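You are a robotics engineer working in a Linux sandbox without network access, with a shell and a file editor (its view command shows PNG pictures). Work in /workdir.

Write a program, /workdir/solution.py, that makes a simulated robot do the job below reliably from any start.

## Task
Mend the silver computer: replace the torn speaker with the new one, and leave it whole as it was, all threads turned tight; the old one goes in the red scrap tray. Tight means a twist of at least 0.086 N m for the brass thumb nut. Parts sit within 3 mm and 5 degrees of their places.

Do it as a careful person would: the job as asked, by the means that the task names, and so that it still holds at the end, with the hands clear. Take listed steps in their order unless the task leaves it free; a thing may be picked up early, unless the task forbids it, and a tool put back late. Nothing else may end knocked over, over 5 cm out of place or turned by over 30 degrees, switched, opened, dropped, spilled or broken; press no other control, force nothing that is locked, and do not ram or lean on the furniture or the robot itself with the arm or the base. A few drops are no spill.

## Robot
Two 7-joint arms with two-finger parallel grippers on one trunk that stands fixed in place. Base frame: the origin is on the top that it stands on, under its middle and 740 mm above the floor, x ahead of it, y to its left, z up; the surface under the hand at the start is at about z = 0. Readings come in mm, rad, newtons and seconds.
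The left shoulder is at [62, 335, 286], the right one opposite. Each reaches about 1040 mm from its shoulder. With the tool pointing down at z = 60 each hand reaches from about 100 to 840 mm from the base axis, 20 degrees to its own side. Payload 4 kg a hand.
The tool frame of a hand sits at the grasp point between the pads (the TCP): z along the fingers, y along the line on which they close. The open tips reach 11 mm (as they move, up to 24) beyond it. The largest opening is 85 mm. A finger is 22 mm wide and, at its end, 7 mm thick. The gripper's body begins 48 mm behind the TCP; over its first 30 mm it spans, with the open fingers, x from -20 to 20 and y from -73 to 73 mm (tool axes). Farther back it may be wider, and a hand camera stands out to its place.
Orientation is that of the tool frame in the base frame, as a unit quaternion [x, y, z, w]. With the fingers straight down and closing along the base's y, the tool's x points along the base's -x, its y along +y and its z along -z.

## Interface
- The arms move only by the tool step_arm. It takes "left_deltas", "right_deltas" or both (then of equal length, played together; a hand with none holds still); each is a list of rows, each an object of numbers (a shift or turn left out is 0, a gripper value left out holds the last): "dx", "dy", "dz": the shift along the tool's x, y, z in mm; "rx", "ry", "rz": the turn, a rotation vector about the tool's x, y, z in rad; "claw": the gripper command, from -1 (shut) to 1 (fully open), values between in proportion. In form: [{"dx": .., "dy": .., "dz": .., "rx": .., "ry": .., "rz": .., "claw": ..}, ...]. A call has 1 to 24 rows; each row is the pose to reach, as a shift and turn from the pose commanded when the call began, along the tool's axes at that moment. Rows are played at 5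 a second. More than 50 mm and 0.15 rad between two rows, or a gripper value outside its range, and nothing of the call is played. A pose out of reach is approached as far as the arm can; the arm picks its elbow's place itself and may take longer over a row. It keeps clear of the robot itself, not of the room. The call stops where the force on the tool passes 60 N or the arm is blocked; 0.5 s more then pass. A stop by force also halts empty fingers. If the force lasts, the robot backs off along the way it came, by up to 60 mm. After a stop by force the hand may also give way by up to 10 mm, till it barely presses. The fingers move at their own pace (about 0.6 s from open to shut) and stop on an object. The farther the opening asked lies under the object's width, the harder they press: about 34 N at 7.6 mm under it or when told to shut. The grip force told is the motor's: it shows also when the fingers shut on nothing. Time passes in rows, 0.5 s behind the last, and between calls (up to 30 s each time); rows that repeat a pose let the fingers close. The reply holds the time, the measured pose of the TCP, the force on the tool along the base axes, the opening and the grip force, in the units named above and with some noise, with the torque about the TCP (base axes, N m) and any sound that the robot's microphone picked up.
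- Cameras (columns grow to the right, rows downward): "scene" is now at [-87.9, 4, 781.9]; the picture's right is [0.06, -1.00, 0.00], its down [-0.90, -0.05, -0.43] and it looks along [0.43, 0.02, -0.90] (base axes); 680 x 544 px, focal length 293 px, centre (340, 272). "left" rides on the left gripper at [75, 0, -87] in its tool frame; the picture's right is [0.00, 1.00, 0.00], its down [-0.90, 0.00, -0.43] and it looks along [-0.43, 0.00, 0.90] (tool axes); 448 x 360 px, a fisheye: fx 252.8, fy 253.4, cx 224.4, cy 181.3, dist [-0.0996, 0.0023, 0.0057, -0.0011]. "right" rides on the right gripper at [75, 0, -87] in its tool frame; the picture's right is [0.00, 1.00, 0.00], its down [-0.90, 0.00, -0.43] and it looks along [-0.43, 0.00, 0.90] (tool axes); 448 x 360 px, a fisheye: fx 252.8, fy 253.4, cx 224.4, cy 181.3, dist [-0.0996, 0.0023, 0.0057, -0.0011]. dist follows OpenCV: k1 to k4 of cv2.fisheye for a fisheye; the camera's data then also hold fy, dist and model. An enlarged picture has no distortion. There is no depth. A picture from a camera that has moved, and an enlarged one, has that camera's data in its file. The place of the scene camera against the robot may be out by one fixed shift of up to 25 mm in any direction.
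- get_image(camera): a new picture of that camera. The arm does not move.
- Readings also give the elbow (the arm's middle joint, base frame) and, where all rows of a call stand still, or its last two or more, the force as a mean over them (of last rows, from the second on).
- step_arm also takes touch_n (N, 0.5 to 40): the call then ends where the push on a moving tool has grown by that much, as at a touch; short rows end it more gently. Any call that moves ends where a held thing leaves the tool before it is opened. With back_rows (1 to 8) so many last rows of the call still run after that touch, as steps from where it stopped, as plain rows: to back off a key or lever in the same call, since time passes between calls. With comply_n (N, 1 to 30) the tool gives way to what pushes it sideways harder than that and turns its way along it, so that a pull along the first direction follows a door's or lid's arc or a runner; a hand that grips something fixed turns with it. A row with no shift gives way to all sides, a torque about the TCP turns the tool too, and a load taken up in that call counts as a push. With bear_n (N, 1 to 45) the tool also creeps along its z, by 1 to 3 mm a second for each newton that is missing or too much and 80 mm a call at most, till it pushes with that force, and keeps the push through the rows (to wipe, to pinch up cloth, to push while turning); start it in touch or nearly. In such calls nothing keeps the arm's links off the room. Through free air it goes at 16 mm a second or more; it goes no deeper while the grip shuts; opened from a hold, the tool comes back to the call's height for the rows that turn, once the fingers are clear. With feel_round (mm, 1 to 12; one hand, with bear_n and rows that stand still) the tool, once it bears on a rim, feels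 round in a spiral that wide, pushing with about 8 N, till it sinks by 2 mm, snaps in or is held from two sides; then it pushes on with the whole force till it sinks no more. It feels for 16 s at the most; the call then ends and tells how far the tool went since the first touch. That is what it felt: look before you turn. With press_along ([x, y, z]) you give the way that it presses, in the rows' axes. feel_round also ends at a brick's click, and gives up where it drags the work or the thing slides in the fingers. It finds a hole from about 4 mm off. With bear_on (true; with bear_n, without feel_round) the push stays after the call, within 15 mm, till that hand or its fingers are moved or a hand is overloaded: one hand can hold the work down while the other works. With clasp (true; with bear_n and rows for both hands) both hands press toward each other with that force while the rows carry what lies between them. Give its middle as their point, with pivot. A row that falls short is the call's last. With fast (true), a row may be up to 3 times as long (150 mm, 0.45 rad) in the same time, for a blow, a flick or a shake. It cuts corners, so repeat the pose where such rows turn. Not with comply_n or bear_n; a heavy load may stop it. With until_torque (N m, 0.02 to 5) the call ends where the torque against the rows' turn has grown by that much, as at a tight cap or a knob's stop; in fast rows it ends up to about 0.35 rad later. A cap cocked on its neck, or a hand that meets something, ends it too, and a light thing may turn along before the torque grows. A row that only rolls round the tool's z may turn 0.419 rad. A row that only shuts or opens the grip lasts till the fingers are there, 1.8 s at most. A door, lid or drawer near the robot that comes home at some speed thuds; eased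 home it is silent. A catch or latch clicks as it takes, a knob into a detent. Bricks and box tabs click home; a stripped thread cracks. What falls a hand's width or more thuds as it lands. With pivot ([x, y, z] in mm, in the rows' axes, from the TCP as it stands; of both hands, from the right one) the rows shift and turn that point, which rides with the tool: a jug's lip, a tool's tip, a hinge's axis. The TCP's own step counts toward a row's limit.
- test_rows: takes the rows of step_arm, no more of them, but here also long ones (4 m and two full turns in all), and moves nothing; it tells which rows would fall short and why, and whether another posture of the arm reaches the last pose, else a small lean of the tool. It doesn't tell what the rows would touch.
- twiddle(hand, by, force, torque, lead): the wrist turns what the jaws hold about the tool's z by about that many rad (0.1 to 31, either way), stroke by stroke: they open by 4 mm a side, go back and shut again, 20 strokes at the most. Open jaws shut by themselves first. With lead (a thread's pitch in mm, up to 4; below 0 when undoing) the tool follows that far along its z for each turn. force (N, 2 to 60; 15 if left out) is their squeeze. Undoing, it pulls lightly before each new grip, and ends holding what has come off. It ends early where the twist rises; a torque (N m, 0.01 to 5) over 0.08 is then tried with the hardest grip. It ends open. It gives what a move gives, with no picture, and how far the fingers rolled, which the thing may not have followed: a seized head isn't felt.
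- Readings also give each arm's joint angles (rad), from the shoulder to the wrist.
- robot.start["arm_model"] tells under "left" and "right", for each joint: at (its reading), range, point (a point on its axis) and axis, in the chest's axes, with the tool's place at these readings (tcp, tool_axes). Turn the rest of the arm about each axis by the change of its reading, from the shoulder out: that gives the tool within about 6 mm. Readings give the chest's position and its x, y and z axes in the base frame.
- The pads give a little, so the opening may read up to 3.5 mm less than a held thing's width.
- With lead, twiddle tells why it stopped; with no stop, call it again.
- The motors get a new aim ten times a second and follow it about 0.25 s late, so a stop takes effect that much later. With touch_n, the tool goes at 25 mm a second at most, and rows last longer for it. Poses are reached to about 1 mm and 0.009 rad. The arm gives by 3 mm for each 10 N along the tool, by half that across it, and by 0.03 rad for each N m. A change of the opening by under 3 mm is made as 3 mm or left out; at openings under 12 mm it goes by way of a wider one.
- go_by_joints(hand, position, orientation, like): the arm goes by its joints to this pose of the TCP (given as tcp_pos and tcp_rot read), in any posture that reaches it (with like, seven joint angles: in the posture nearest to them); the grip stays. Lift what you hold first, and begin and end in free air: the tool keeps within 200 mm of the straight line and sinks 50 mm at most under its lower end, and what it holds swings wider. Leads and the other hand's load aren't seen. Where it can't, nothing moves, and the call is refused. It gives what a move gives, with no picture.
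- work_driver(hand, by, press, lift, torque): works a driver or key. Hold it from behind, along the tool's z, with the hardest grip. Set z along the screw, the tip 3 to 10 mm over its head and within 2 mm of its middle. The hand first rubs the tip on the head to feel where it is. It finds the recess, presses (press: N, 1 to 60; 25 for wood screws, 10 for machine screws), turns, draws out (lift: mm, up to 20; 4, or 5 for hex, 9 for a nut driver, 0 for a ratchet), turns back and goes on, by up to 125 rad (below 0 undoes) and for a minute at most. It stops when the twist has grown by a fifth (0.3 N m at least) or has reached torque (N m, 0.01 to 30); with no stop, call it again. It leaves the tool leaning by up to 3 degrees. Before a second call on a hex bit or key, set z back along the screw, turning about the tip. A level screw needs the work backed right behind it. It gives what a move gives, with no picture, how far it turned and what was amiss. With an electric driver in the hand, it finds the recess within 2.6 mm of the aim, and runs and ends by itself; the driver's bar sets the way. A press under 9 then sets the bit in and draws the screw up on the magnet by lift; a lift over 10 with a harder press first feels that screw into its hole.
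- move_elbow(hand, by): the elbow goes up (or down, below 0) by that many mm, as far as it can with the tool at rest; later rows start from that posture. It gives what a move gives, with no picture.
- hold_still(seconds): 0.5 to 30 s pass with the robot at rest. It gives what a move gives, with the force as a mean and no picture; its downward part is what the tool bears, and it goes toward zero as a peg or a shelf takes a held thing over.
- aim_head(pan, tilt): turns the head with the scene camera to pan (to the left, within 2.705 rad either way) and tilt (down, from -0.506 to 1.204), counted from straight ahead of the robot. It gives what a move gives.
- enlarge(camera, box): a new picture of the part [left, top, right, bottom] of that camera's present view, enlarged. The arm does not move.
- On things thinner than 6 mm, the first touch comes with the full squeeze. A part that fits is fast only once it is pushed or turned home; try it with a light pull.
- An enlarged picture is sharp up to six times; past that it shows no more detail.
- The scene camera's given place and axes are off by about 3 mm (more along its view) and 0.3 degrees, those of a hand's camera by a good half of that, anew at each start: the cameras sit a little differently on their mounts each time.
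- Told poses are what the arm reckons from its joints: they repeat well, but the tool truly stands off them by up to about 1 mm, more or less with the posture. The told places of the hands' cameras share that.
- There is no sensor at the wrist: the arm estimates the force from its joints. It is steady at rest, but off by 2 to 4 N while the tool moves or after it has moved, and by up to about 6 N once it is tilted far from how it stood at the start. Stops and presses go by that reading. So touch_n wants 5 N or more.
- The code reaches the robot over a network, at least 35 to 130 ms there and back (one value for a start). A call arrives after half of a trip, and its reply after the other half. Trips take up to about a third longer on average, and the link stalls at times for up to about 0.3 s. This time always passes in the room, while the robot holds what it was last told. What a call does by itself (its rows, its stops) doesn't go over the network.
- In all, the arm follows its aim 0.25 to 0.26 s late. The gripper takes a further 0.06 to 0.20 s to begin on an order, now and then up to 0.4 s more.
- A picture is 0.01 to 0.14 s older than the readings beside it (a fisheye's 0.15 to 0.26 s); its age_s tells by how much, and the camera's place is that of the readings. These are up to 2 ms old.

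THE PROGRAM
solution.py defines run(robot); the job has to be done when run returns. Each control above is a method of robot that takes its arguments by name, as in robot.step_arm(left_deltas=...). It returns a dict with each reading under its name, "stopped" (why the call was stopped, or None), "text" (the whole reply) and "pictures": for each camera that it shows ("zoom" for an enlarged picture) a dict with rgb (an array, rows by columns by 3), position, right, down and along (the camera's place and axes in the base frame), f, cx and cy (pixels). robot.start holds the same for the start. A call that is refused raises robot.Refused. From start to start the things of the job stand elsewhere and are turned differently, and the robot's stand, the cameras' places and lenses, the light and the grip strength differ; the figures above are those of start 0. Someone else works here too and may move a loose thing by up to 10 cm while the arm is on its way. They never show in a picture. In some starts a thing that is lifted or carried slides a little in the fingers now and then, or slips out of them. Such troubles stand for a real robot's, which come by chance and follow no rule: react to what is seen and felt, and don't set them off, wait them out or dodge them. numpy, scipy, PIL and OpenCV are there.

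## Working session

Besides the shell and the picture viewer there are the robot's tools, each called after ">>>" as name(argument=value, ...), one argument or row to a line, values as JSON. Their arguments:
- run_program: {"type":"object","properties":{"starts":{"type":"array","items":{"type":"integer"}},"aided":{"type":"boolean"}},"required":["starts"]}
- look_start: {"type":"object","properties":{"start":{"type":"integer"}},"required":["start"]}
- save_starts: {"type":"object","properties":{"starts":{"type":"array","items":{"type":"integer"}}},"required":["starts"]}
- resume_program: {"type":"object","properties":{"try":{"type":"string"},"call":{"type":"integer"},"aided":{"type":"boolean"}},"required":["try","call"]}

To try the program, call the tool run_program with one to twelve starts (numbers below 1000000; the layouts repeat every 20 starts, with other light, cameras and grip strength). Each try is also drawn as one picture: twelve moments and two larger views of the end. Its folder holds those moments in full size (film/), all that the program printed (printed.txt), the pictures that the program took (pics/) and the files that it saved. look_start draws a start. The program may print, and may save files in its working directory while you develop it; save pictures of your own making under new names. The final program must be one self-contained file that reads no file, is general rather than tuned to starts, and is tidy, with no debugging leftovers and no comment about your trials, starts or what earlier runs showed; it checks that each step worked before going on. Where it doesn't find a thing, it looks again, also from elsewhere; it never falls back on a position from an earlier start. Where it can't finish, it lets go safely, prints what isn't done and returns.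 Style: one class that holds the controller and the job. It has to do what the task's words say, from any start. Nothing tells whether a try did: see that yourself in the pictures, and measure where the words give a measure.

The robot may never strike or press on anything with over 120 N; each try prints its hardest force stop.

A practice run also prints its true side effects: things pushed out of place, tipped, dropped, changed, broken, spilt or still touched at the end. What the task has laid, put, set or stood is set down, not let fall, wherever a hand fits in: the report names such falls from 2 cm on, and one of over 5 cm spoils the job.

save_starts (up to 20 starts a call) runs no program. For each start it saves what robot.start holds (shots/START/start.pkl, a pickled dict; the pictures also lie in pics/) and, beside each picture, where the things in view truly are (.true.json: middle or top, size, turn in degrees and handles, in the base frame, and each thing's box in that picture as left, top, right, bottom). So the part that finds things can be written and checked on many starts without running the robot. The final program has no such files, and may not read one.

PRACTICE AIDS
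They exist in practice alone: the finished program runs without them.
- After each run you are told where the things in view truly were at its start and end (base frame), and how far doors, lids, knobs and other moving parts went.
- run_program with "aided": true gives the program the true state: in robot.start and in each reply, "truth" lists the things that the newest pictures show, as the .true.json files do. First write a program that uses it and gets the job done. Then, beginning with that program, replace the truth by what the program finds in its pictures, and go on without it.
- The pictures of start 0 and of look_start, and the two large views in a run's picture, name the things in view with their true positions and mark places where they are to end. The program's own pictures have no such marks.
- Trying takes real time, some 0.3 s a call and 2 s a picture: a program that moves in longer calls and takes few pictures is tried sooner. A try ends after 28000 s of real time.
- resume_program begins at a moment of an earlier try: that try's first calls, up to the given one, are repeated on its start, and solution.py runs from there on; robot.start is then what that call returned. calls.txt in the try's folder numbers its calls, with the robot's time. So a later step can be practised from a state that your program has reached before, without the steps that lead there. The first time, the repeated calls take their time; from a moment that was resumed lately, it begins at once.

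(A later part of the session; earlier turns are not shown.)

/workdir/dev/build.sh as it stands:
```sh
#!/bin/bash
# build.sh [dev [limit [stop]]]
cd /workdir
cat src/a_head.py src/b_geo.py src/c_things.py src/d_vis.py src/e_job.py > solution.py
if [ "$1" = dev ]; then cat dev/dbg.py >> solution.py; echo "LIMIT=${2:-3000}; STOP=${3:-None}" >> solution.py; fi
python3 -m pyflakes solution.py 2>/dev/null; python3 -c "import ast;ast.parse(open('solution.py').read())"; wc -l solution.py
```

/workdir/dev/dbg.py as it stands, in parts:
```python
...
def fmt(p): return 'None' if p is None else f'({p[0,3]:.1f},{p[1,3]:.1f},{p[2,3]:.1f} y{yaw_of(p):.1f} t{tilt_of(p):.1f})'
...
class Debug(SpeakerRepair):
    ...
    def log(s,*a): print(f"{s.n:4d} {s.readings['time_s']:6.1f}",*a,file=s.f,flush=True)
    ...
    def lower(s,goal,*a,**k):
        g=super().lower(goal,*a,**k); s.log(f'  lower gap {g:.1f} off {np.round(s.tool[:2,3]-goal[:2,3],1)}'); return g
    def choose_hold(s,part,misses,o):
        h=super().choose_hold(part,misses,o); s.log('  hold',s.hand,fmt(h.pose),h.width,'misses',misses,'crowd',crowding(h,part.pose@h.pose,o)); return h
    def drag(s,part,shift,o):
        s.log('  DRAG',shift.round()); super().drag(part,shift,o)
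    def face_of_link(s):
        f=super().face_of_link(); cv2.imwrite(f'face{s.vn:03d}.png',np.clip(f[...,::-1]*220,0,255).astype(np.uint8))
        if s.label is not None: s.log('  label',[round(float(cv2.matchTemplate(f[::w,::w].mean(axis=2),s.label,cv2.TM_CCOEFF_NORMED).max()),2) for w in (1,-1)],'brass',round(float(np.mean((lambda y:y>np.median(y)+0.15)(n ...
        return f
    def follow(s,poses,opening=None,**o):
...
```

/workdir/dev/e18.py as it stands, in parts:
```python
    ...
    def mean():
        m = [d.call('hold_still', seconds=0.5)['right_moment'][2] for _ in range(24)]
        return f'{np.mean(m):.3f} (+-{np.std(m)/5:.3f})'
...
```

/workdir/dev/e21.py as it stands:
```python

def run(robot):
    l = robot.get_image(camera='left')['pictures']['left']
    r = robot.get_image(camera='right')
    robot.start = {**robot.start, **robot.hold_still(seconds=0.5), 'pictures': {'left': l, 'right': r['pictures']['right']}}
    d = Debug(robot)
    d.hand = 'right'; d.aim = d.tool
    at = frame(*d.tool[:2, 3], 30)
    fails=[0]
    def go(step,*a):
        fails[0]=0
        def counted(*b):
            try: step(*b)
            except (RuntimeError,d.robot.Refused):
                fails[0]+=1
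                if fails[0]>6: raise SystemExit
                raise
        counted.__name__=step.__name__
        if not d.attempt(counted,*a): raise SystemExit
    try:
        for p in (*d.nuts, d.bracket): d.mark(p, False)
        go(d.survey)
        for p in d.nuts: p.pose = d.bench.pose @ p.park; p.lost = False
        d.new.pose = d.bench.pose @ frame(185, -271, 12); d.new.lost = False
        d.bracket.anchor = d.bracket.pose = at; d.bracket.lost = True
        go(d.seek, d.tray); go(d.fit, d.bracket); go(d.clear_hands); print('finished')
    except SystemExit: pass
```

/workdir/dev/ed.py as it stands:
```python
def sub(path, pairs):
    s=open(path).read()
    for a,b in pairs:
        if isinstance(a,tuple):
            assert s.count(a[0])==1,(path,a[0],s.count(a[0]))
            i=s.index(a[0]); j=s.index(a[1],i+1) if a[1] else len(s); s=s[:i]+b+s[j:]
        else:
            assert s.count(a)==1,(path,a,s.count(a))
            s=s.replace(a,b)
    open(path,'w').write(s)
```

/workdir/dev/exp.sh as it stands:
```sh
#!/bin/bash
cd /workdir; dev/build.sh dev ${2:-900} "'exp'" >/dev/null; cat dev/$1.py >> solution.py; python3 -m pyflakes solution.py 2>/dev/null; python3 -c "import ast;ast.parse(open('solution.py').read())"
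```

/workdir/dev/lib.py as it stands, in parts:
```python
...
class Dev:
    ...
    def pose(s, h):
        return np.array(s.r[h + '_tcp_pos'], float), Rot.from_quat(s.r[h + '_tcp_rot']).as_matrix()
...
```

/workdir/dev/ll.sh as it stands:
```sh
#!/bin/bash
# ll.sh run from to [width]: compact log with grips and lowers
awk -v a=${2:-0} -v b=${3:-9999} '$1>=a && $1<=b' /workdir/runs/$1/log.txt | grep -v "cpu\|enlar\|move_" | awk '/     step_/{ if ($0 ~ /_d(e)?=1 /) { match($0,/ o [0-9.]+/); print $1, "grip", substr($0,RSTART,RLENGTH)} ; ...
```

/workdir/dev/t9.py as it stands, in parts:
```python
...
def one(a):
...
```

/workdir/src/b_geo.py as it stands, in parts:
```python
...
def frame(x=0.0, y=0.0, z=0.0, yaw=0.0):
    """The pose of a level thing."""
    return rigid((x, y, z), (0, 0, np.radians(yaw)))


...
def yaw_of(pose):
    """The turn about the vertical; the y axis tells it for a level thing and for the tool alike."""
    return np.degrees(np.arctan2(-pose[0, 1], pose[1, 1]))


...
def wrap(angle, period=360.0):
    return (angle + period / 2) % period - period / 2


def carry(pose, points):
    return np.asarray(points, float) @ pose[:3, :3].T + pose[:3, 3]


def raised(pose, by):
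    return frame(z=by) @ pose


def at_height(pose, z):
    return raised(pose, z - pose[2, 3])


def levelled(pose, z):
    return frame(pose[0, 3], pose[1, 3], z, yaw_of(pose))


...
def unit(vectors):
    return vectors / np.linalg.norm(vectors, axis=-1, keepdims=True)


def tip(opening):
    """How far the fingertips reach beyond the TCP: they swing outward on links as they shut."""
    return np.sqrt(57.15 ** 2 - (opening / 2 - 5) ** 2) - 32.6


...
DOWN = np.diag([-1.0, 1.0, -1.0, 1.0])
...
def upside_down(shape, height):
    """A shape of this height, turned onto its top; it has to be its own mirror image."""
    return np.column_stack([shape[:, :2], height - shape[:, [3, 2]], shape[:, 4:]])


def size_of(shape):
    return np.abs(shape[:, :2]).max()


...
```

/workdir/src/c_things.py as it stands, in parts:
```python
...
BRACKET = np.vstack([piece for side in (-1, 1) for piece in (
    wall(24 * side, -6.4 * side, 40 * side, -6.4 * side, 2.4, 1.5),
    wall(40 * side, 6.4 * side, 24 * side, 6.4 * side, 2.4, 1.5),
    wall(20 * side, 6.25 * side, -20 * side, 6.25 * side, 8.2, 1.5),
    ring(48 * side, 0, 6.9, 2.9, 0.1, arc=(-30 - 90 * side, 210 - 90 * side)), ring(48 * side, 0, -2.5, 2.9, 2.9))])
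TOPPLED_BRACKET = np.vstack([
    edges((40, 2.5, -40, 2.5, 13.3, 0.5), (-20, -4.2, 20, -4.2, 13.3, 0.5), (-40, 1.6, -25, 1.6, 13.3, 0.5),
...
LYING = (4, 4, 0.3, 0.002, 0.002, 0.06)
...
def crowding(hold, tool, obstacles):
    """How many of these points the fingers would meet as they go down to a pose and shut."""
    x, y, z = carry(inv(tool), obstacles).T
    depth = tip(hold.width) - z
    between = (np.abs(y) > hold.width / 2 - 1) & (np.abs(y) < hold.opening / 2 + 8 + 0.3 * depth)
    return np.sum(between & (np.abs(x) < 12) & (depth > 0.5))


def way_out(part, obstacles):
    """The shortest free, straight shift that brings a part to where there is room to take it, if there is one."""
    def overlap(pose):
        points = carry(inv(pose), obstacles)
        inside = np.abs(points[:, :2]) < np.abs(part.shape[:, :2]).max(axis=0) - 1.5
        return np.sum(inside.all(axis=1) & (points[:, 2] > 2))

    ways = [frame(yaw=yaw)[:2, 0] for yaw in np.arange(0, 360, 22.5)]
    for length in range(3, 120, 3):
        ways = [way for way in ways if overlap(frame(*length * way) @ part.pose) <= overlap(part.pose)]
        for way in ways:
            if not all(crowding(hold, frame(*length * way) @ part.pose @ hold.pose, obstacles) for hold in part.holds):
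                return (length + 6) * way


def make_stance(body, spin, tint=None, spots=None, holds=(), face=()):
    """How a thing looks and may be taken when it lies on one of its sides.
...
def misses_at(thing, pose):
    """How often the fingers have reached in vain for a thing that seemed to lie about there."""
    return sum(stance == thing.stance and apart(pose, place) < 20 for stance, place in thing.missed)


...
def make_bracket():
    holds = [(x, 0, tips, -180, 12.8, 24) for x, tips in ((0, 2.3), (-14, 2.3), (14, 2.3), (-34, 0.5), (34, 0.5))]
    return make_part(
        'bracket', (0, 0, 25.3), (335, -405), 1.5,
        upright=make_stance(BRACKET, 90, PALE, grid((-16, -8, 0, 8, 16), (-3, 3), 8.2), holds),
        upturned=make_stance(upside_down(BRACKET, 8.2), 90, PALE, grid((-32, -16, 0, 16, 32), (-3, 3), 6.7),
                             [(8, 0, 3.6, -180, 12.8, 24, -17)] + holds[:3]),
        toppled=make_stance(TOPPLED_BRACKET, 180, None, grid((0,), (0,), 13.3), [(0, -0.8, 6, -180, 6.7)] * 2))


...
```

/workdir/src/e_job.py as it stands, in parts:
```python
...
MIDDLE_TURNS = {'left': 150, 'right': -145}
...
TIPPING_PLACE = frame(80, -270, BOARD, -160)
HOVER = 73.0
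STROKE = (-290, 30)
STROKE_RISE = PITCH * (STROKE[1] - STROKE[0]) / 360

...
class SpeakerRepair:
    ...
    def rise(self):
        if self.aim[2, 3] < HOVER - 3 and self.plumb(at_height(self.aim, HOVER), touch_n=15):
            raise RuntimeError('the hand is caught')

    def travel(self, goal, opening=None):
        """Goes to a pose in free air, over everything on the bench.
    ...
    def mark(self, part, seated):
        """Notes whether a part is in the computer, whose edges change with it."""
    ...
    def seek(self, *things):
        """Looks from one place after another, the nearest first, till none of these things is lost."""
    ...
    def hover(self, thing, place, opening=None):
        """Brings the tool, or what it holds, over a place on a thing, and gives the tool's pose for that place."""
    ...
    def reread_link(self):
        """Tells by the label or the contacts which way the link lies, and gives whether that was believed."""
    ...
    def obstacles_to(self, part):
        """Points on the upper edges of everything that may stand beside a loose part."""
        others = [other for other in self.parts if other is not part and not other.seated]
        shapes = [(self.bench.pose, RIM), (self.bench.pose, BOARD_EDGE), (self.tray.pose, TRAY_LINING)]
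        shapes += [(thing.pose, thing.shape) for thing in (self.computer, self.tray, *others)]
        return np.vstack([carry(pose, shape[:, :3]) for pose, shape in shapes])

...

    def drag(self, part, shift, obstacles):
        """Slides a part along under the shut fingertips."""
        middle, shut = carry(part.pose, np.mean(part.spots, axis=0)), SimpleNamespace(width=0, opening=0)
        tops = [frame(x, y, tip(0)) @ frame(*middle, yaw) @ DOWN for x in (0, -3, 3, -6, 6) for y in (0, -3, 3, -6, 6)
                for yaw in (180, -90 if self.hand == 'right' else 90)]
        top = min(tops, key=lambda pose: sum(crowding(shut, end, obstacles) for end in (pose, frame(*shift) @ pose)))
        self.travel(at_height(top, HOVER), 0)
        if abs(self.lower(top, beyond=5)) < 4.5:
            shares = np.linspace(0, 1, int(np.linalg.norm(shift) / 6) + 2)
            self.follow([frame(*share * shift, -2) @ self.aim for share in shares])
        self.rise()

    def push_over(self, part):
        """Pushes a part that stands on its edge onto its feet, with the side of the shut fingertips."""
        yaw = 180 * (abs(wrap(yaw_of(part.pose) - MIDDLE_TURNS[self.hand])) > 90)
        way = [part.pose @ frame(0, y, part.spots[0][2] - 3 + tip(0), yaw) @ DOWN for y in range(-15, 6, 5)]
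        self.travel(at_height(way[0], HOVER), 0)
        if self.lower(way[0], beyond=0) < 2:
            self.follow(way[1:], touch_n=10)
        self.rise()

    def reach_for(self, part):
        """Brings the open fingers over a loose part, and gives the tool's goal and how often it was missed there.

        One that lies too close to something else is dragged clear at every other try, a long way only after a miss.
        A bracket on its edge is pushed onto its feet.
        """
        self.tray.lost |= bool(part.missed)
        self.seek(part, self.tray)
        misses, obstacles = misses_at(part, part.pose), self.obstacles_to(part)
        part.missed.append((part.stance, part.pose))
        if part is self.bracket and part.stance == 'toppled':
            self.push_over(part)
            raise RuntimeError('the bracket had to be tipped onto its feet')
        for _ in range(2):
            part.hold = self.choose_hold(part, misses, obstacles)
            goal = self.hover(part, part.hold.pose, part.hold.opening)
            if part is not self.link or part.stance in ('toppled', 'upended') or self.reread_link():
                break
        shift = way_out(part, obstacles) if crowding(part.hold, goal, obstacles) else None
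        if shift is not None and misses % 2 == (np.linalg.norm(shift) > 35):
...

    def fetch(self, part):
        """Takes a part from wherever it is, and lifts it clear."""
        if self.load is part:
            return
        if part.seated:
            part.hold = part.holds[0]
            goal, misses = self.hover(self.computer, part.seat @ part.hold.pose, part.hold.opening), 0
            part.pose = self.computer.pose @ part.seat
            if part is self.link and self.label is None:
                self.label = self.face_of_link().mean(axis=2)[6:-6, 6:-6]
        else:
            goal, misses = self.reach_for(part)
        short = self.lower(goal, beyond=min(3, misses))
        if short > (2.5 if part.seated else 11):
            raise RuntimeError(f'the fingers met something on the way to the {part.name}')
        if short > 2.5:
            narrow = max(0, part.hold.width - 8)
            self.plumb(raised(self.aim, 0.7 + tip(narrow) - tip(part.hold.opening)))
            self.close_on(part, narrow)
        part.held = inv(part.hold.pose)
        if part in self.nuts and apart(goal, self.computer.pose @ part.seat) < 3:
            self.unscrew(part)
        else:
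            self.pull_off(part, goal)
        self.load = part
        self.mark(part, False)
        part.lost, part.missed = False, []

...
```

View /workdir/pics/m1.png

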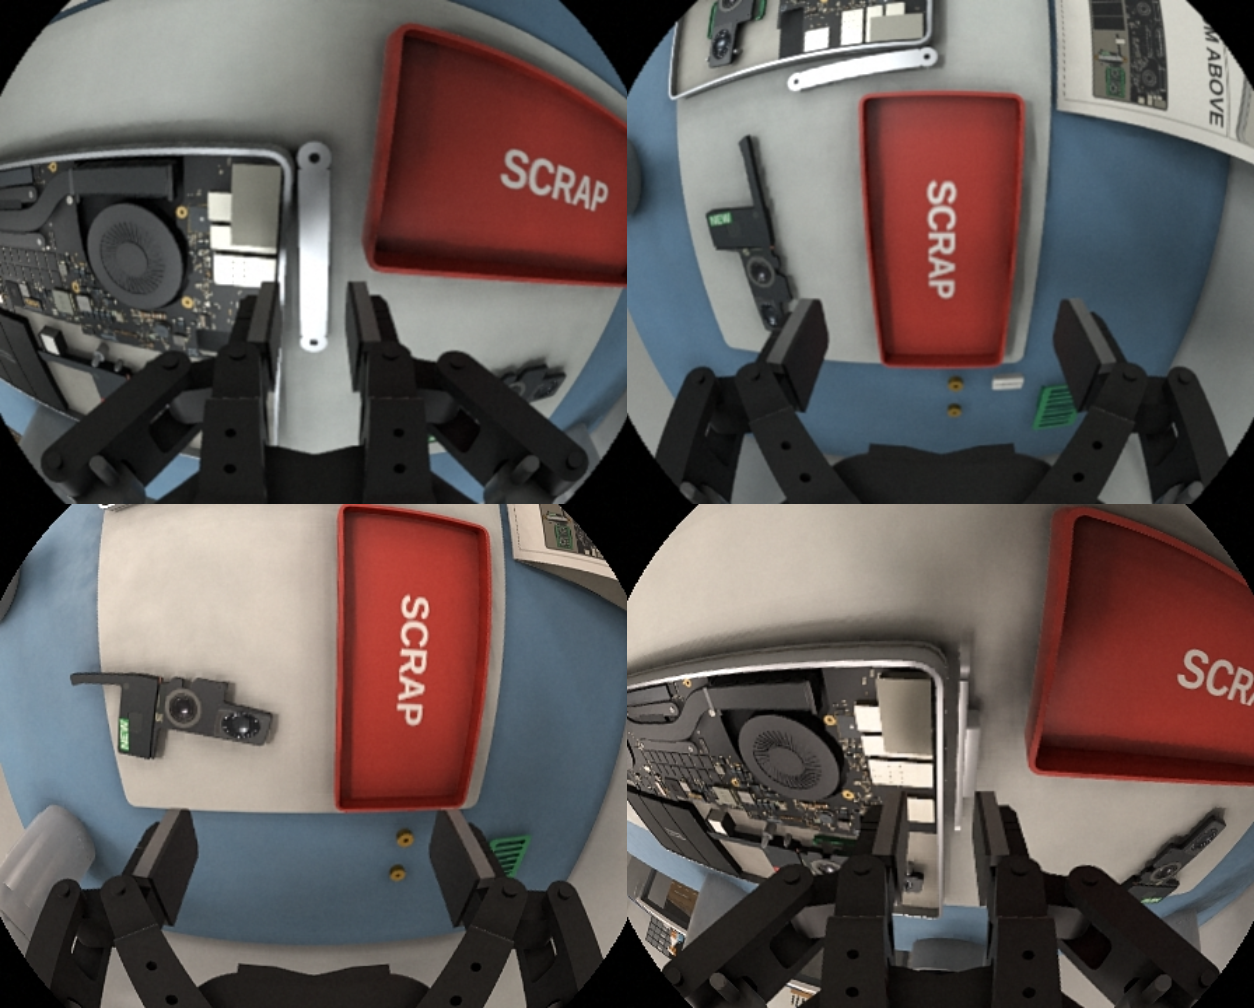

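```bash
cd /workdir && cp -r src old/src_040 && python3 - <<'E'
exec(open('dev/ed.py').read())
sub('src/c_things.py',[
("TOPPLED_BRACKET = np.vstack([","UPTURNED_BRACKET = upside_down(BRACKET, 8.2)\nUPTURNED_BRACKET[:, 3] = np.maximum(UPTURNED_BRACKET[:, 3], 5.3)\nTOPPLED_BRACKET = np.vstack(["),
("make_stance(upside_down(BRACKET, 8.2), 90,","make_stance(UPTURNED_BRACKET, 90,"),
('''def way_out(part, obstacles):
    """The shortest free, straight shift that brings a part to where there is room to take it, if there is one."""''',
'''def clearest(starts, shift, obstacles):
    """Of these poses, the one from which the shut fingers meet least on a shift."""
    shut = SimpleNamespace(width=0, opening=0)
    return min(starts, key=lambda pose: sum(crowding(shut, frame(*share * shift) @ pose, obstacles)
                                            for share in (0, 0.5, 1)))


def way_out(part, obstacles, directions):
    """The shortest free, straight shift that brings a part to where there is room to take it, if there is one."""'''),
("ways = [frame(yaw=yaw)[:2, 0] for yaw in np.arange(0, 360, 22.5)]","ways = [frame(yaw=yaw_of(part.pose) + direction)[:2, 0] for direction in directions]"),
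])
sub('src/e_job.py',[
(('    def drag(self, part, shift, obstacles):','    def fetch(self, part):'),
'''    def drag(self, part, shift, obstacles):
        """Slides a part along under the shut fingertips."""
        middle = carry(part.pose, np.mean(part.spots, axis=0))
        top = clearest([frame(x, y, tip(0)) @ frame(*middle, yaw) @ DOWN for x in ASIDES[:5] for y in ASIDES[:5]
                        for yaw in (180, -90 if self.hand == 'right' else 90)], shift, obstacles)
        self.travel(at_height(top, HOVER), 0)
        if abs(self.lower(top, beyond=5)) < 4.5:
            self.follow(slid(raised(self.aim, -2), shift))
        self.rise()

    def sweep(self, starts, shift, obstacles):
        """Pushes with the side of the shut fingertips, from the clearest of these places."""
        start = clearest([place @ frame(z=tip(0)) @ DOWN for place in starts], shift, obstacles)
        start = start @ frame(yaw=180 * (abs(wrap(yaw_of(start) - MIDDLE_TURNS[self.hand])) > 90))
        self.travel(at_height(start, HOVER), 0)
        if self.lower(start, beyond=0) < 2:
            self.follow(slid(self.aim, shift), touch_n=10)
        self.rise()

    def make_room(self, part, misses, obstacles):
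        """Moves a part away from what is too close to it, and gives whether it did.

        That is done at every other try, a long way only after a miss. The bracket does not follow
        the fingertips on it, so it is pushed by its end.
        """
        pushed = part is self.bracket and part.slack is LYING
        shift = way_out(part, obstacles, (0, 180, 25, -25, 155, -155) if pushed else np.arange(0, 360, 22.5))
        if shift is None or misses % 2 != (np.linalg.norm(shift) > 35 and not pushed):
            return False
        if pushed:
            behind = -np.sign(shift @ part.pose[:2, 0]) * (size_of(part.shape) + 11)
            self.sweep([part.pose @ frame(behind, y, 1, 90) for y in ASIDES], shift + 8 * unit(shift), obstacles)
        else:
            self.drag(part, shift, obstacles)
        return True

    def reach_for(self, part):
        """Brings the open fingers over a loose part, and gives the tool's goal and how often it was missed there."""
        self.tray.lost |= bool(part.missed)
        self.seek(part, self.tray)
        misses, obstacles = misses_at(part, part.pose), self.obstacles_to(part)
        part.missed.append((part.stance, part.pose))
        for _ in range(2):
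            part.hold = self.choose_hold(part, misses, obstacles)
            goal = self.hover(part, part.hold.pose, part.hold.opening)
            if part is not self.link or part.stance in ('toppled', 'upended') or self.reread_link():
                break
        if crowding(part.hold, goal, obstacles) and self.make_room(part, misses, obstacles):
            raise RuntimeError(f'the {part.name} had to be moved clear first')
        if part is self.bracket and part.stance == 'toppled':
            self.sweep([part.pose @ frame(x, -15, 10.3) for x in ASIDES], 20 * part.pose[:2, 1], obstacles)
            raise RuntimeError('the bracket had to be tipped onto its feet')
        return goal, misses

'''),
("HOVER = 73.0\n","HOVER = 73.0\nASIDES = (0, -3, 3, -6, 6, -9, 9)\n"),
])
sub('src/b_geo.py',[
("def levelled(pose, z):",'''def slid(pose, shift):
    """Poses in short steps from this one along a level shift."""
    return [frame(*share * shift) @ pose for share in np.linspace(0, 1, int(np.linalg.norm(shift) / 6) + 2)]


def levelled(pose, z):'''),
])
sub('dev/dbg.py',[("    def face_of_link(s):","    def sweep(s,starts,shift,o):\n        s.log('  SWEEP',fmt(starts[0]),shift.round()); super().sweep(starts,shift,o)\n    def face_of_link(s):")])
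E
dev/exp.sh e21 700; tail -3 solution.py; grep -n "DROP" runs/040_start160/log.txt runs/040_start174/log.txt | tail; sed -n 160,164p runs/040_start171/calls.txt
```

```text
        d.bracket.anchor = d.bracket.pose = at; d.bracket.lost = True
        go(d.seek, d.tray); go(d.fit, d.bracket); go(d.clear_hands); print('finished')
    except SystemExit: pass
runs/040_start160/log.txt:201: 174  375.8 DROP bracket (363.6,-4.0,73.0 y-179.9 t0.0)
runs/040_start160/log.txt:291: 238  622.8 DROP bracket (397.9,-66.7,73.0 y-163.2 t0.1)
runs/040_start174/log.txt:223: 190  399.9 DROP bracket (363.7,-3.7,72.7 y-179.9 t0.2)
160 352.6 s step_arm
161 355.1 s move_elbow
162 358.8 s step_arm
163 361.1 s step_arm
164 362.3 s step_arm
```

>>> resume_program(
  try="040_start171",
  call=164,
  aided=true,
)

```text
start 171: the program ran to its end; ended at 736 s after 149 calls; force stops 0; side effects: sr laptop is still touched; picture: runs/041_start171/film.png
truly, at the start (base frame, mm): new speaker middle [213.0, -89.0, 14.0], turned -85.0 degrees; speaker bracket middle [201.0, 180.0, 30.0], turned -90.0 degrees; brass thumb nut middle [153.0, 180.0, 33.0], turned -90.0 degrees; brass thumb nut middle [249.0, 180.0, 33.0], turned -90.0 degrees; green speaker guard middle [216.0, 111.0, 23.0], turned -90.0 degrees; white speaker link middle [237.0, 233.0, 30.0], turned -90.0 degrees; torn speaker middle [203.0, 165.0, 20.0], turned -90.0 degrees; red scrap tray top [386.0, -91.0, 12.0], turned -90.0 degrees; red scrap tray middle [386.0, -91.0, 18.0], turned -90.0 degrees; speaker leaflet middle [570.0, 224.0, 133.0], turned -90.0 degrees; repair work board middle [301.0, 209.0, 4.0], turned -90.0 degrees; silver computer middle [259.0, 239.0, 22.0], turned -90.0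 degrees
truly, at the end (base frame, mm): new speaker middle [213.0, -89.0, 14.0], turned -85.0 degrees; speaker bracket middle [316.0, 46.0, 13.0], turned 89.0 degrees; green speaker guard middle [526.0, -300.0, 6.0], turned -90.0 degrees; torn speaker middle [197.0, 164.0, 20.0], turned -91.0 degrees; red scrap tray top [386.0, -93.0, 12.0], turned -90.0 degrees; red scrap tray middle [386.0, -93.0, 18.0], turned -90.0 degrees; repair work board middle [301.0, 209.0, 4.0], turned -90.0 degrees; silver computer middle [255.0, 237.0, 22.0], turned -91.0 degrees; speaker leaflet middle [570.0, 224.0, 133.0], turned -90.0 degrees; purple cloth middle [325.0, 760.0, 14.0], its own corners [[208.0, 811.0, 12.0], [230.0, 701.0, 1.0], [376.0, 662.0, 1.0], [414.0, 871.0, 1.0]], 34% lying open
Trouble: the computer could not be found.
Trouble: the computer could not be found.
Trouble: the bracket had to be moved clear first.
Trouble: the right hand did not get where it was to go.
Trouble: the fingers met something on the way to the bracket.
Trouble: the bracket had to be moved clear first.
Trouble: the bracket had to be moved clear first.
Trouble: the right hand did not get where it was to go.
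```

```bash
cd /workdir; dev/ll.sh 041_start171 0 9999 200 | cut -c1-170 | head -90
```

```text
0 ===== survey real 0
4 v1 sight computer NOT FOUND 
8 v3 sight computer NOT FOUND 
12 v5 sight computer NOT FOUND 
16 v7 sight computer NOT FOUND 
20 v9 sight computer NOT FOUND 
24 v11 sight computer NOT FOUND 
28 v13 sight computer NOT FOUND 
32 v15 sight computer NOT FOUND 
32 !!!!! ('the computer could not be found')
34 grip  o 85.0
37 v17 sight computer NOT FOUND 
41 v19 sight computer NOT FOUND 
45 v21 sight computer NOT FOUND 
49 v23 sight computer NOT FOUND 
53 v25 sight computer NOT FOUND 
57 v27 sight computer NOT FOUND 
61 v29 sight computer NOT FOUND 
65 v31 sight computer NOT FOUND 
65 !!!!! ('the computer could not be found')
67 grip  o 85.0
70 v33 sight computer NOT FOUND 
74 v35 sight computer NOT FOUND 
78 v37 sight computer (200.6,181.2,-6.0 y-0.1 t0.0) 1.00 0.63 T(201.0,180.0) tilt 0 ERR -0.4 1.2 -6.0 -0.1
80 v38 spot computer (201.0,178.9,-2.0 y0.2 t0.0) 0.95 0.65 T(201.0,180.0) tilt 0 ERR -0.0 -1.1 -2.0 0.2
83 v39 spot computer (202.3,182.0,-1.6 y-0.0 t0.0) 0.96 0.65 T(201.0,180.0) tilt 0 ERR 1.3 2.0 -1.6 -0.0
85 v40 spot computer (201.6,180.4,0.3 y-0.1 t0.0) 0.93 0.61 T(201.0,180.0) tilt 0 ERR 0.6 0.4 0.3 -0.1
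85 ===== seek scrap tray real 168
89 v42 sight scrap tray (386.2,-91.1,7.7 y-0.1 t0.0) 0.97 0.99 T(386.0,-91.0) tilt 0 ERR 0.2 -0.1 -0.3 -0.1
89 ===== fit bracket real 177
93 v44 sight bracket UPTURNED (328.0,45.4,8.1 y5.2 t0.0) 1.00 0.83 T(328.0,46.0) tilt 180 ERR 0.0 -0.6 -0.4 0.2
93   hold right (1.8,-0.0,31.2 y-180.0 t17.0) 12.8 misses 0 crowd 12
97 v45 spot bracket UPTURNED (327.5,45.4,8.1 y5.1 t0.0) 1.00 0.79 T(328.0,46.0) tilt 180 ERR -0.5 -0.6 -0.4 0.1
97   SWEEP (393.2,51.2,9.1 y95.1 t0.0) [-33. -19.]
102   lower gap -0.5 off [0.1 0.1]
104 !!!!! ('the bracket had to be moved clear first')
105 !!!!! ('the right hand did not get where it was to go')
109 v47 sight bracket UPTURNED (327.6,45.6,8.1 y3.6 t0.0) 1.00 0.83 T(328.0,46.0) tilt 180 ERR -0.4 -0.4 -0.4 -0.4
109 v47 sight scrap tray (385.9,-91.2,7.9 y-0.1 t0.0) 1.00 0.97 T(386.0,-91.0) tilt 0 ERR -0.1 -0.2 -0.1 -0.1
109   hold right (0.0,0.0,26.8 y-180.0 t0.0) 12.8 misses 1 crowd 12
111 v48 spot bracket UPTURNED (328.0,45.6,8.2 y3.6 t0.0) 1.00 0.77 T(328.0,46.0) tilt 180 ERR 0.0 -0.4 -0.3 -0.4
112   lower gap 16.4 off [-0.5  0.2]
112 !!!!! ('the fingers met something on the way to the bracket')
120 v50 sight bracket (327.5,45.5,12.8 y3.6 t6.8) 1.00 0.90 T(328.0,46.0) tilt 180 ERR -0.6 0.0 4.2 -0.4
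120 v50 sight scrap tray (385.8,-90.8,7.8 y-0.1 t0.0) 1.00 0.91 T(386.0,-91.0) tilt 0 ERR -0.2 0.2 -0.2 -0.1
120   hold right (0.0,0.0,26.8 y-180.0 t0.0) 12.8 misses 0 crowd 12
122 v51 spot bracket (327.9,45.2,13.6 y3.5 t6.1) 1.00 0.92 T(328.0,46.0) tilt 180 ERR -0.1 -0.3 5.0 -0.5
122   DRAG [ -6. -17.]
125   lower gap -3.2 off [-0.1  0.5]
127 !!!!! ('the bracket had to be moved clear first')
131 v53 sight bracket UPTURNED (327.6,45.5,8.1 y3.6 t0.0) 1.00 0.81 T(328.0,46.0) tilt 180 ERR -0.4 -0.5 -0.4 -0.4
131 v53 sight scrap tray (386.2,-93.2,7.8 y0.4 t0.0) 1.00 0.93 T(386.0,-93.0) tilt 0 ERR 0.2 -0.2 -0.2 0.4
131   hold right (-14.0,0.0,26.8 y-180.0 t0.0) 12.8 misses 2 crowd 12
133 v54 spot bracket UPTURNED (327.5,45.6,8.4 y3.5 t0.0) 1.00 0.86 T(328.0,46.0) tilt 180 ERR -0.5 -0.4 -0.1 -0.5
133   SWEEP (393.3,49.6,9.4 y93.5 t0.0) [-33. -18.]
136   lower gap -0.3 off [ 0.6 -0. ]
138 !!!!! ('the bracket had to be moved clear first')
139 !!!!! ('the right hand did not get where it was to go')
143 v56 sight bracket UPTURNED (315.4,46.0,8.1 y-1.2 t0.0) 1.00 0.83 T(316.0,46.0) tilt 180 ERR -0.6 0.0 -0.4 -0.2
143 v56 sight scrap tray (386.2,-93.1,7.8 y0.4 t0.0) 1.00 0.91 T(386.0,-93.0) tilt 0 ERR 0.2 -0.1 -0.2 0.4
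143   hold right (14.0,0.0,26.8 y-180.0 t0.0) 12.8 misses 3 crowd 12
145 v57 spot bracket UPTURNED (315.4,45.9,8.3 y-1.3 t0.0) 1.00 0.82 T(316.0,46.0) tilt 180 ERR -0.6 -0.1 -0.2 -0.3
146   lower gap 16.8 off [0.1 0.1]
```

```bash
cd /workdir && awk '$1>=97 && $1<=106 || $1>=133 && $1<=140' runs/041_start171/log.txt | cut -c1-260
```

```text
  97  533.8 v45 spot bracket UPTURNED (327.5,45.4,8.1 y5.1 t0.0) seen 1.00 match 0.79 TRUE (328.0,46.0,8.0 y-175.0 t0.0) tilt 180 ERR -0.5 -0.6 -0.4 0.1
  97  533.8   SWEEP (393.2,51.2,9.1 y95.1 t0.0) [-33. -19.]
  98  535.4     step_ right_d=5 (329.7,45.7,100.2 y-175.0 t0.3) F [-1.6, -0.8, 1.9] o 0.0 sw-35 ey-35 J87,44,54,102,-42,57,-12 
  99  539.0     step_ right_d=15 (393.1,54.4,100.1 y-84.9 t0.2) F [-2.8, -1.7, 0.4] o 0.0 sw-19 ey-74 J67,42,29,91,-24,54,66 
 100  540.1     step_ right_d=3 (393.0,53.6,72.9 y-85.1 t0.2) F [-0.2, -0.4, 2.6] o 0.0 sw-19 ey-62 J67,44,29,92,-26,50,68 
 101  541.9     step_ right_d=6 touch_n=8 (393.1,54.2,45.6 y-84.9 t0.1) F [-2.6, -1.9, 1.7] o 0.0 sw-19 ey-52 J65,47,27,93,-27,47,69 
 102  544.2     step_ right_d=9 touch_n=6 (393.0,54.3,32.9 y-84.9 t0.2) F [-2.0, -0.3, 1.1] o 0.0 sw-19 ey-48 J65,48,27,94,-28,45,69 
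 102  544.2   lower gap -0.5 off [0.1 0.1]
 103  545.6     step_ right_d=8 touch_n=10 (391.2,52.8,33.6 y-85.2 t0.6) F [-2.2, -1.1, 1.9] o 0.0 sw-18 ey-50 J65,47,26,95,-28,44,69 stopped in row 4 (right hand): TOUCH now lies on the row's line, as far along as the tool got
 104  547.8     step_ right_d=8 touch_n=15 (391.3,53.1,73.2 y-84.7 t0.2) F [-1.3, 0.1, -1.1] o 0.0 sw-18 ey-66 J66,43,27,93,-25,49,67 
 104  547.8 !!!!! RuntimeError('the bracket had to be moved clear first')
 105  549.6     step_ right_d=6 (333.2,24.7,169.7 y-90.1 t0.1) F [-0.8, 1.2, 1.2] o 85.0 sw-17 ey-129 J75,29,34,99,-19,57,56 
 105  549.6 !!!!! RuntimeError('the right hand did not get where it was to go')
 106  550.7     step_ right_d=3 (314.8,14.1,170.4 y-90.1 t0.3) F [0.1, -1.3, 0.3] o 85.0 sw-16 ey-142 J77,27,34,103,-18,56,54 
 133  685.0 v54 spot bracket UPTURNED (327.5,45.6,8.4 y3.5 t0.0) seen 1.00 match 0.86 TRUE (328.0,46.0,8.0 y-176.0 t0.0) tilt 180 ERR -0.5 -0.4 -0.1 -0.5
 133  685.0   SWEEP (393.3,49.6,9.4 y93.5 t0.0) [-33. -18.]
 134  688.6     step_ right_d=15 (393.5,53.0,72.9 y-86.6 t0.0) F [-2.0, 0.0, 1.7] o 0.0 sw-25 ey-47 J70,46,36,93,-32,52,71 
 135  690.4     step_ right_d=6 touch_n=8 (393.0,52.6,45.5 y-86.6 t0.1) F [-0.8, -0.7, 2.7] o 0.0 sw-25 ey-35 J70,48,35,94,-34,49,73 
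 136  692.6     step_ right_d=8 touch_n=6 (393.7,52.6,33.4 y-86.6 t0.1) F [-1.5, 0.0, 2.5] o 0.0 sw-25 ey-32 J69,49,34,94,-35,48,73 
 136  692.6   lower gap -0.3 off [ 0.6 -0. ]
 137  694.6     step_ right_d=8 touch_n=10 (379.2,44.0,34.8 y-86.4 t0.3) F [-2.2, 0.0, 2.3] o 0.0 sw-23 ey-39 J70,47,33,98,-35,45,73 stopped in row 7 (right hand): TOUCH now lies on the row's line, as far along as the tool got
 138  696.7     step_ right_d=8 touch_n=15 (379.0,45.2,72.5 y-86.4 t0.3) F [-1.7, -2.2, 0.7] o 0.0 sw-23 ey-54 J71,44,35,96,-31,50,71 
 138  696.7 !!!!! RuntimeError('the bracket had to be moved clear first')
 139  698.5     step_ right_d=6 (326.4,19.8,169.7 y-89.8 t0.2) F [-2.4, -1.5, 1.4] o 85.0 sw-21 ey-119 J81,30,43,101,-24,58,60 
 139  698.5 !!!!! RuntimeError('the right hand did not get where it was to go')
 140  699.6     step_ right_d=3 (314.7,13.1,169.8 y-89.8 t0.2) F [-1.4, -0.1, 1.8] o 85.0 sw-21 ey-128 J83,29,43,103,-23,57,59 
```

```bash
cd /workdir && python3 - <<'E'
exec(open('dev/ed.py').read())
sub('src/c_things.py',[
('''    return min(starts, key=lambda pose: sum(crowding(shut, frame(*share * shift) @ pose, obstacles)
                                            for share in (0, 0.5, 1)))
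''','''    return min(starts, key=lambda start: sum(crowding(shut, pose, obstacles) for pose in slid(start, shift)))
'''),
])
sub('src/e_job.py',[
("            self.follow(slid(self.aim, shift), touch_n=10)\n","            self.follow(slid(self.aim, shift), touch_n=10)\n            self.aim = self.tool\n"),
("(0, 180, 25, -25, 155, -155) if pushed else np.arange(0, 360, 22.5))","np.arange(0, 360, 180 if pushed else 22.5))"),
])
sub('dev/e21.py',[("for p in (*d.nuts, d.bracket): d.mark(p, False)","for p in d.covers: d.mark(p, False)"),("for p in d.nuts: p.pose","for p in (*d.nuts,*d.clips): p.pose")])
E
dev/exp.sh e21 420
```

```text
(no output)
```

>>> resume_program(
  try="040_start171",
  call=164,
  aided=true,
)

```text
start 171: the program ran to its end; ended at 610 s after 87 calls; force stops 0; side effects: none; picture: runs/042_start171/film.png
truly, at the start (base frame, mm): new speaker middle [213.0, -89.0, 14.0], turned -85.0 degrees; speaker bracket middle [201.0, 180.0, 30.0], turned -90.0 degrees; brass thumb nut middle [153.0, 180.0, 33.0], turned -90.0 degrees; brass thumb nut middle [249.0, 180.0, 33.0], turned -90.0 degrees; green speaker guard middle [216.0, 111.0, 23.0], turned -90.0 degrees; white speaker link middle [237.0, 233.0, 30.0], turned -90.0 degrees; torn speaker middle [203.0, 165.0, 20.0], turned -90.0 degrees; red scrap tray top [386.0, -91.0, 12.0], turned -90.0 degrees; red scrap tray middle [386.0, -91.0, 18.0], turned -90.0 degrees; speaker leaflet middle [570.0, 224.0, 133.0], turned -90.0 degrees; repair work board middle [301.0, 209.0, 4.0], turned -90.0 degrees; silver computer middle [259.0, 239.0, 22.0], turned -90.0 degrees
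truly, at the end (base frame, mm): new speaker middle [213.0, -89.0, 14.0], turned -85.0 degrees; speaker bracket middle [202.0, 180.0, 30.0], turned 90.0 degrees; brass thumb nut middle [400.0, -298.0, 5.0], turned -157.0 degrees; brass thumb nut middle [400.0, -252.0, 5.0], turned -157.0 degrees; green speaker guard middle [526.0, -300.0, 6.0], turned -90.0 degrees; white speaker link middle [455.0, -252.0, 4.0], turned -90.0 degrees; torn speaker middle [203.0, 165.0, 20.0], turned -90.0 degrees; red scrap tray top [386.0, -91.0, 12.0], turned -90.0 degrees; red scrap tray middle [386.0, -91.0, 18.0], turned -90.0 degrees; purple cloth middle [325.0, 760.0, 14.0], its own corners [[208.0, 811.0, 12.0], [230.0, 701.0, 1.0], [376.0, 662.0, 1.0], [414.0, 871.0, 1.0]], 34% lying open; speaker leaflet middle [571.0, 224.0, 133.0], turned -90.0 degrees
Trouble: the bracket had to be moved clear first.
finished
```

```bash
cd /workdir; dev/ll.sh 042_start171 0 9999 200 | grep -v "scrap tray" | cut -c1-150 | head -70
```

```text
0 ===== survey real 0
4 v1 sight computer (199.8,181.1,-0.3 y-0.1 t0.0) 0.99 0.80 T(201.0,180.0) tilt 0 ERR -1.2 1.1 -0.3 -0.1
6 v2 spot computer (200.9,178.4,-2.0 y-0.1 t0.0) 0.96 0.86 T(201.0,180.0) tilt 0 ERR -0.1 -1.6 -2.0 -0.1
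9 v3 spot computer (202.5,181.9,-1.6 y-0.1 t0.0) 0.95 0.83 T(201.0,180.0) tilt 0 ERR 1.5 1.9 -1.6 -0.1
11 v4 spot computer (201.6,180.3,0.4 y-0.1 t0.0) 0.94 0.84 T(201.0,180.0) tilt 0 ERR 0.6 0.3 0.4 -0.1
15 ===== fit bracket real 33
19 v8 sight bracket UPTURNED (328.1,45.4,8.1 y5.3 t0.0) 1.00 0.81 T(328.0,46.0) tilt 180 ERR 0.1 -0.6 -0.4 0.3
19   hold right (1.8,-0.0,31.2 y-180.0 t17.0) 12.8 misses 0 crowd 12
23 v9 spot bracket UPTURNED (327.2,45.2,8.1 y5.1 t0.0) 1.00 0.78 T(328.0,46.0) tilt 180 ERR -0.8 -0.8 -0.4 0.1
23   SWEEP (261.6,39.4,9.0 y95.1 t0.0) [68.  6.]
31   lower gap -0.3 off [ 0.2 -0.3]
33 !!!!! ('the bracket had to be moved clear first')
37 v11 sight bracket UPTURNED (395.8,51.3,8.1 y5.5 t0.0) 1.00 0.76 T(396.0,52.0) tilt 180 ERR -0.2 -0.7 -0.4 0.5
37   hold right (15.2,0.0,27.1 y-180.0 t17.0) 12.8 misses 0 crowd 0
41 v12 spot bracket UPTURNED (394.3,51.3,8.0 y5.1 t0.0) 1.00 0.85 T(396.0,52.0) tilt 180 ERR -1.7 -0.7 -0.5 0.1
43   lower gap 0.8 off [ 0.2 -0.1]
44 grip  o 12.9
54   lower gap 0.6 off [0.3 0.4]
56 grip  o 24.1
64 v14 sight bracket (274.6,-72.0,8.0 y-69.6 t0.0) 1.00 0.49 T(275.0,-72.0) tilt 0 ERR -0.4 0.0 -0.0 0.4
64   hold right (0.0,0.0,26.8 y-180.0 t0.0) 12.8 misses 0 crowd 0
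67 v15 spot bracket (274.9,-72.8,8.0 y-69.6 t0.0) 1.00 0.74 T(275.0,-72.0) tilt 0 ERR -0.1 -0.8 -0.0 0.4
69   lower gap 0.6 off [0.3 0.2]
70 grip  o 12.9
74 v16 load bracket (201.4,180.6,45.7 y-0.3 t0.5) 0.74 0.86 T(201.0,181.0) tilt 0 ERR 0.3 -0.5 -0.3 -0.3
74       in hand [-0.3  0.1  0.6] [0.  0.5 0. ]
74 v16 spot computer (201.5,180.0,0.1 y-0.1 t0.0) 0.71 0.83 T(201.0,180.0) tilt 0 ERR 0.5 0.0 0.1 -0.1
76   lower gap 0.6 off [0.1 0.1]
77 grip  o 24.1
79 v17 spot bracket (202.1,180.4,25.6 y-0.3 t0.2) 1.00 0.84 T(202.0,180.0) tilt 0 ERR 0.0 0.4 -0.4 -0.3
79 v17 spot computer (201.9,180.3,0.1 y0.0 t0.1) 0.82 0.73 T(201.0,180.0) tilt 0 ERR 0.9 0.3 0.1 0.0
79 ===== clear_hands real 315
```

```bash
cd /workdir && grep -n -A4 "DROP" runs/040_start168/log.txt | tail -6 | cut -c1-140; dev/exp.sh e21 480
```

```text
199: 174  403.9 DROP bracket (380.9,-27.7,73.1 y179.8 t0.1)
200- 175  406.2     step_ right_d=8 (399.9,-49.9,73.5 y179.9 t0.4) F [-1.8, -0.4, -2.2] o 20.8 sw-48 ey-2 J79,52,66,107,-56,61,11 
201- 176  407.5     step_ right_d=1 (400.0,-49.9,73.5 y179.9 t0.2) F [-1.8, -0.4, -2.4] o 23.6 sw-48 ey-2 J79,52,67,107,-56,61,11 
202- 176  407.5 !!!!! RuntimeError('the bracket was dropped on purpose')
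203- 177  411.1     step_ right_d=15 (364.3,-34.6,169.7 y-89.8 t0.2) F [-0.5, -0.7, -1.4] o 85.2 sw-28 ey-108 J81,32,54,104,-30,59,75 
```

>>> resume_program(
  try="040_start168",
  call=176,
  aided=true,
)

```text
start 168: the program ran to its end; ended at 809 s after 114 calls; force stops 0; side effects: none; picture: runs/043_start168/film.png
truly, at the start (base frame, mm): new speaker middle [241.0, -181.0, 14.0], turned -11.0 degrees; speaker bracket middle [251.0, 130.0, 30.0], turned -90.0 degrees; brass thumb nut middle [203.0, 130.0, 33.0], turned -90.0 degrees; brass thumb nut middle [299.0, 130.0, 33.0], turned -90.0 degrees; green speaker guard middle [266.0, 61.0, 23.0], turned -90.0 degrees; white speaker link middle [287.0, 183.0, 30.0], turned -90.0 degrees; torn speaker middle [253.0, 115.0, 20.0], turned -90.0 degrees; red scrap tray top [436.0, -141.0, 12.0], turned -90.0 degrees; red scrap tray middle [436.0, -141.0, 18.0], turned -90.0 degrees; speaker leaflet middle [617.0, 170.0, 133.0], turned -90.0 degrees; silver computer middle [309.0, 189.0, 22.0], turned -90.0 degrees; repair work board middle [351.0, 159.0, 4.0], turned -90.0 degrees
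truly, at the end (base frame, mm): new speaker middle [241.0, -181.0, 14.0], turned -11.0 degrees; speaker bracket middle [377.0, -1.0, 15.0], turned 90.0 degrees; brass thumb nut middle [449.0, -349.0, 5.0], turned -158.0 degrees; brass thumb nut middle [450.0, -303.0, 5.0], turned -157.0 degrees; green speaker guard middle [574.0, -351.0, 6.0], turned -90.0 degrees; white speaker link middle [504.0, -303.0, 4.0], turned -90.0 degrees; torn speaker middle [253.0, 115.0, 20.0], turned -90.0 degrees; red scrap tray top [436.0, -141.0, 12.0], turned -90.0 degrees; repair work board middle [351.0, 159.0, 4.0], turned -90.0 degrees; red scrap tray middle [436.0, -141.0, 18.0], turned -90.0 degrees; silver computer middle [309.0, 189.0, 22.0], turned -90.0 degrees; speaker leaflet middle [631.0, 170.0, 133.0], turned -87.0 degrees; purple cloth middle [375.0, 710.0, 14.0], its own corners [[257.0, 761.0, 12.0], [280.0, 652.0, 1.0], [426.0, 612.0, 1.0], [464.0, 821.0, 1.0]], 34% lying open
Trouble: the fingers met something on the way to the bracket.
Trouble: the fingers did not close on the bracket.
Trouble: the bracket is not where it was.
Trouble: the fingers did not close on the bracket.
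Trouble: the right hand did not get where it was to go.
Trouble: the fingers did not close on the bracket.
budget used up
```

```bash
cd /workdir; dev/ll.sh 043_start168 0 9999 200 | grep -v "scrap tray" | cut -c1-150 | head -70
```

```text
0 ===== survey real 0
4 v1 sight computer (251.6,130.7,-0.0 y-0.3 t0.0) 0.97 0.63 T(251.0,130.0) tilt 0 ERR 0.6 0.7 -0.0 -0.3
6 v2 spot computer (250.8,129.2,3.3 y-0.3 t0.0) 0.95 0.92 T(251.0,130.0) tilt 0 ERR -0.2 -0.8 3.3 -0.3
9 v3 spot computer (251.8,131.8,3.2 y-0.3 t0.1) 0.94 0.85 T(251.0,130.0) tilt 0 ERR 0.8 1.8 3.2 -0.3
11 v4 spot computer (251.3,130.5,0.5 y-0.3 t0.0) 0.97 0.87 T(251.0,130.0) tilt 0 ERR 0.3 0.5 0.5 -0.3
15 ===== fit bracket real 19
19 v8 sight bracket UPTURNED (375.9,7.2,7.9 y0.3 t0.0) 1.00 0.50 T(377.0,-1.0) tilt 95 ERR -1.1 8.2 -2.6 0.3
19   hold right (15.2,0.0,27.1 y-180.0 t17.0) 12.8 misses 0 crowd 0
23 v9 spot bracket UPTURNED (376.9,7.1,8.0 y-0.4 t0.0) 1.00 0.62 T(377.0,-1.0) tilt 95 ERR -0.1 8.1 -2.5 -0.4
24   lower gap 18.7 off [0.7 0.6]
24 !!!!! ('the fingers met something on the way to the bracket')
34 v11 sight bracket (377.5,6.6,16.7 y0.6 t10.4) 1.00 0.62 T(377.0,-1.0) tilt 95 ERR 0.2 6.9 6.1 0.6
34   hold right (0.0,0.0,26.8 y-180.0 t0.0) 12.8 misses 0 crowd 0
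38 v12 spot bracket (373.3,6.7,15.4 y-0.1 t10.1) 1.00 0.71 T(377.0,-1.0) tilt 95 ERR -3.9 7.0 4.8 -0.1
41   lower gap 7.3 off [0.4 0.4]
42 grip  o 23.6
43 grip  o 5.6
44 grip  o 24.4
44 !!!!! ('the fingers did not close on the bracket')
51 v14 sight bracket UPTURNED (516.9,92.4,8.7 y-81.2 t13.7) 0.96 0.78 T(377.0,-1.0) tilt 95 ERR 140.5 92.5 -1.9 -81.2
51   hold right (15.2,0.0,27.1 y-180.0 t17.0) 12.8 misses 0 crowd 0
56 v15 spot bracket UPTURNED NOT FOUND T(377.0,-1.0) tilt 95 ERR 140.5 92.5 -1.9 -81.2
56 !!!!! ('the bracket is not where it was')
66 v17 sight bracket (378.2,6.7,19.0 y0.1 t13.1) 1.00 0.65 T(377.0,-1.0) tilt 95 ERR 1.2 6.7 8.4 0.1
66   hold right (-14.0,0.0,26.8 y-180.0 t0.0) 12.8 misses 1 crowd 0
70 v18 spot bracket (378.5,6.4,18.1 y-0.2 t12.1) 1.00 0.69 T(377.0,-1.0) tilt 95 ERR 1.5 6.4 7.5 -0.2
72   lower gap 3.7 off [0.3 0.6]
73 grip  o 23.6
74 grip  o 5.6
75 grip  o 23.6
75 !!!!! ('the fingers did not close on the bracket')
85 v20 sight bracket UPTURNED (424.5,70.3,30.1 y84.4 t37.2) 0.85 0.72 T(377.0,-1.0) tilt 95 ERR 50.2 71.6 18.7 84.4
85   hold right (15.2,0.0,27.1 y-180.0 t17.0) 12.8 misses 0 crowd 0
88 !!!!! ('the right hand did not get where it was to go')
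94 v22 sight bracket UPTURNED (423.5,70.1,32.7 y89.4 t37.6) 0.79 0.79 T(377.0,-1.0) tilt 95 ERR 49.2 71.1 21.2 89.4
94   hold right (0.0,0.0,26.8 y-180.0 t0.0) 12.8 misses 1 crowd 0
98 v23 spot bracket UPTURNED (433.8,85.1,35.8 y90.9 t37.5) 0.64 0.75 T(377.0,-1.0) tilt 95 ERR 59.6 86.1 24.4 -89.1
100 grip  o 23.6
101   lower gap -1.1 off [-0.3  0. ]
102 grip  o 0.0
103 grip  o 24.0
103 !!!!! ('the fingers did not close on the bracket')
110 v25 sight bracket UPTURNED (376.9,5.6,14.1 y-0.2 t4.8) 1.00 0.66 T(377.0,-1.0) tilt 95 ERR -0.3 7.0 3.5 -0.2
110   hold right (0.0,0.0,26.8 y-180.0 t0.0) 12.8 misses 1 crowd 0
```

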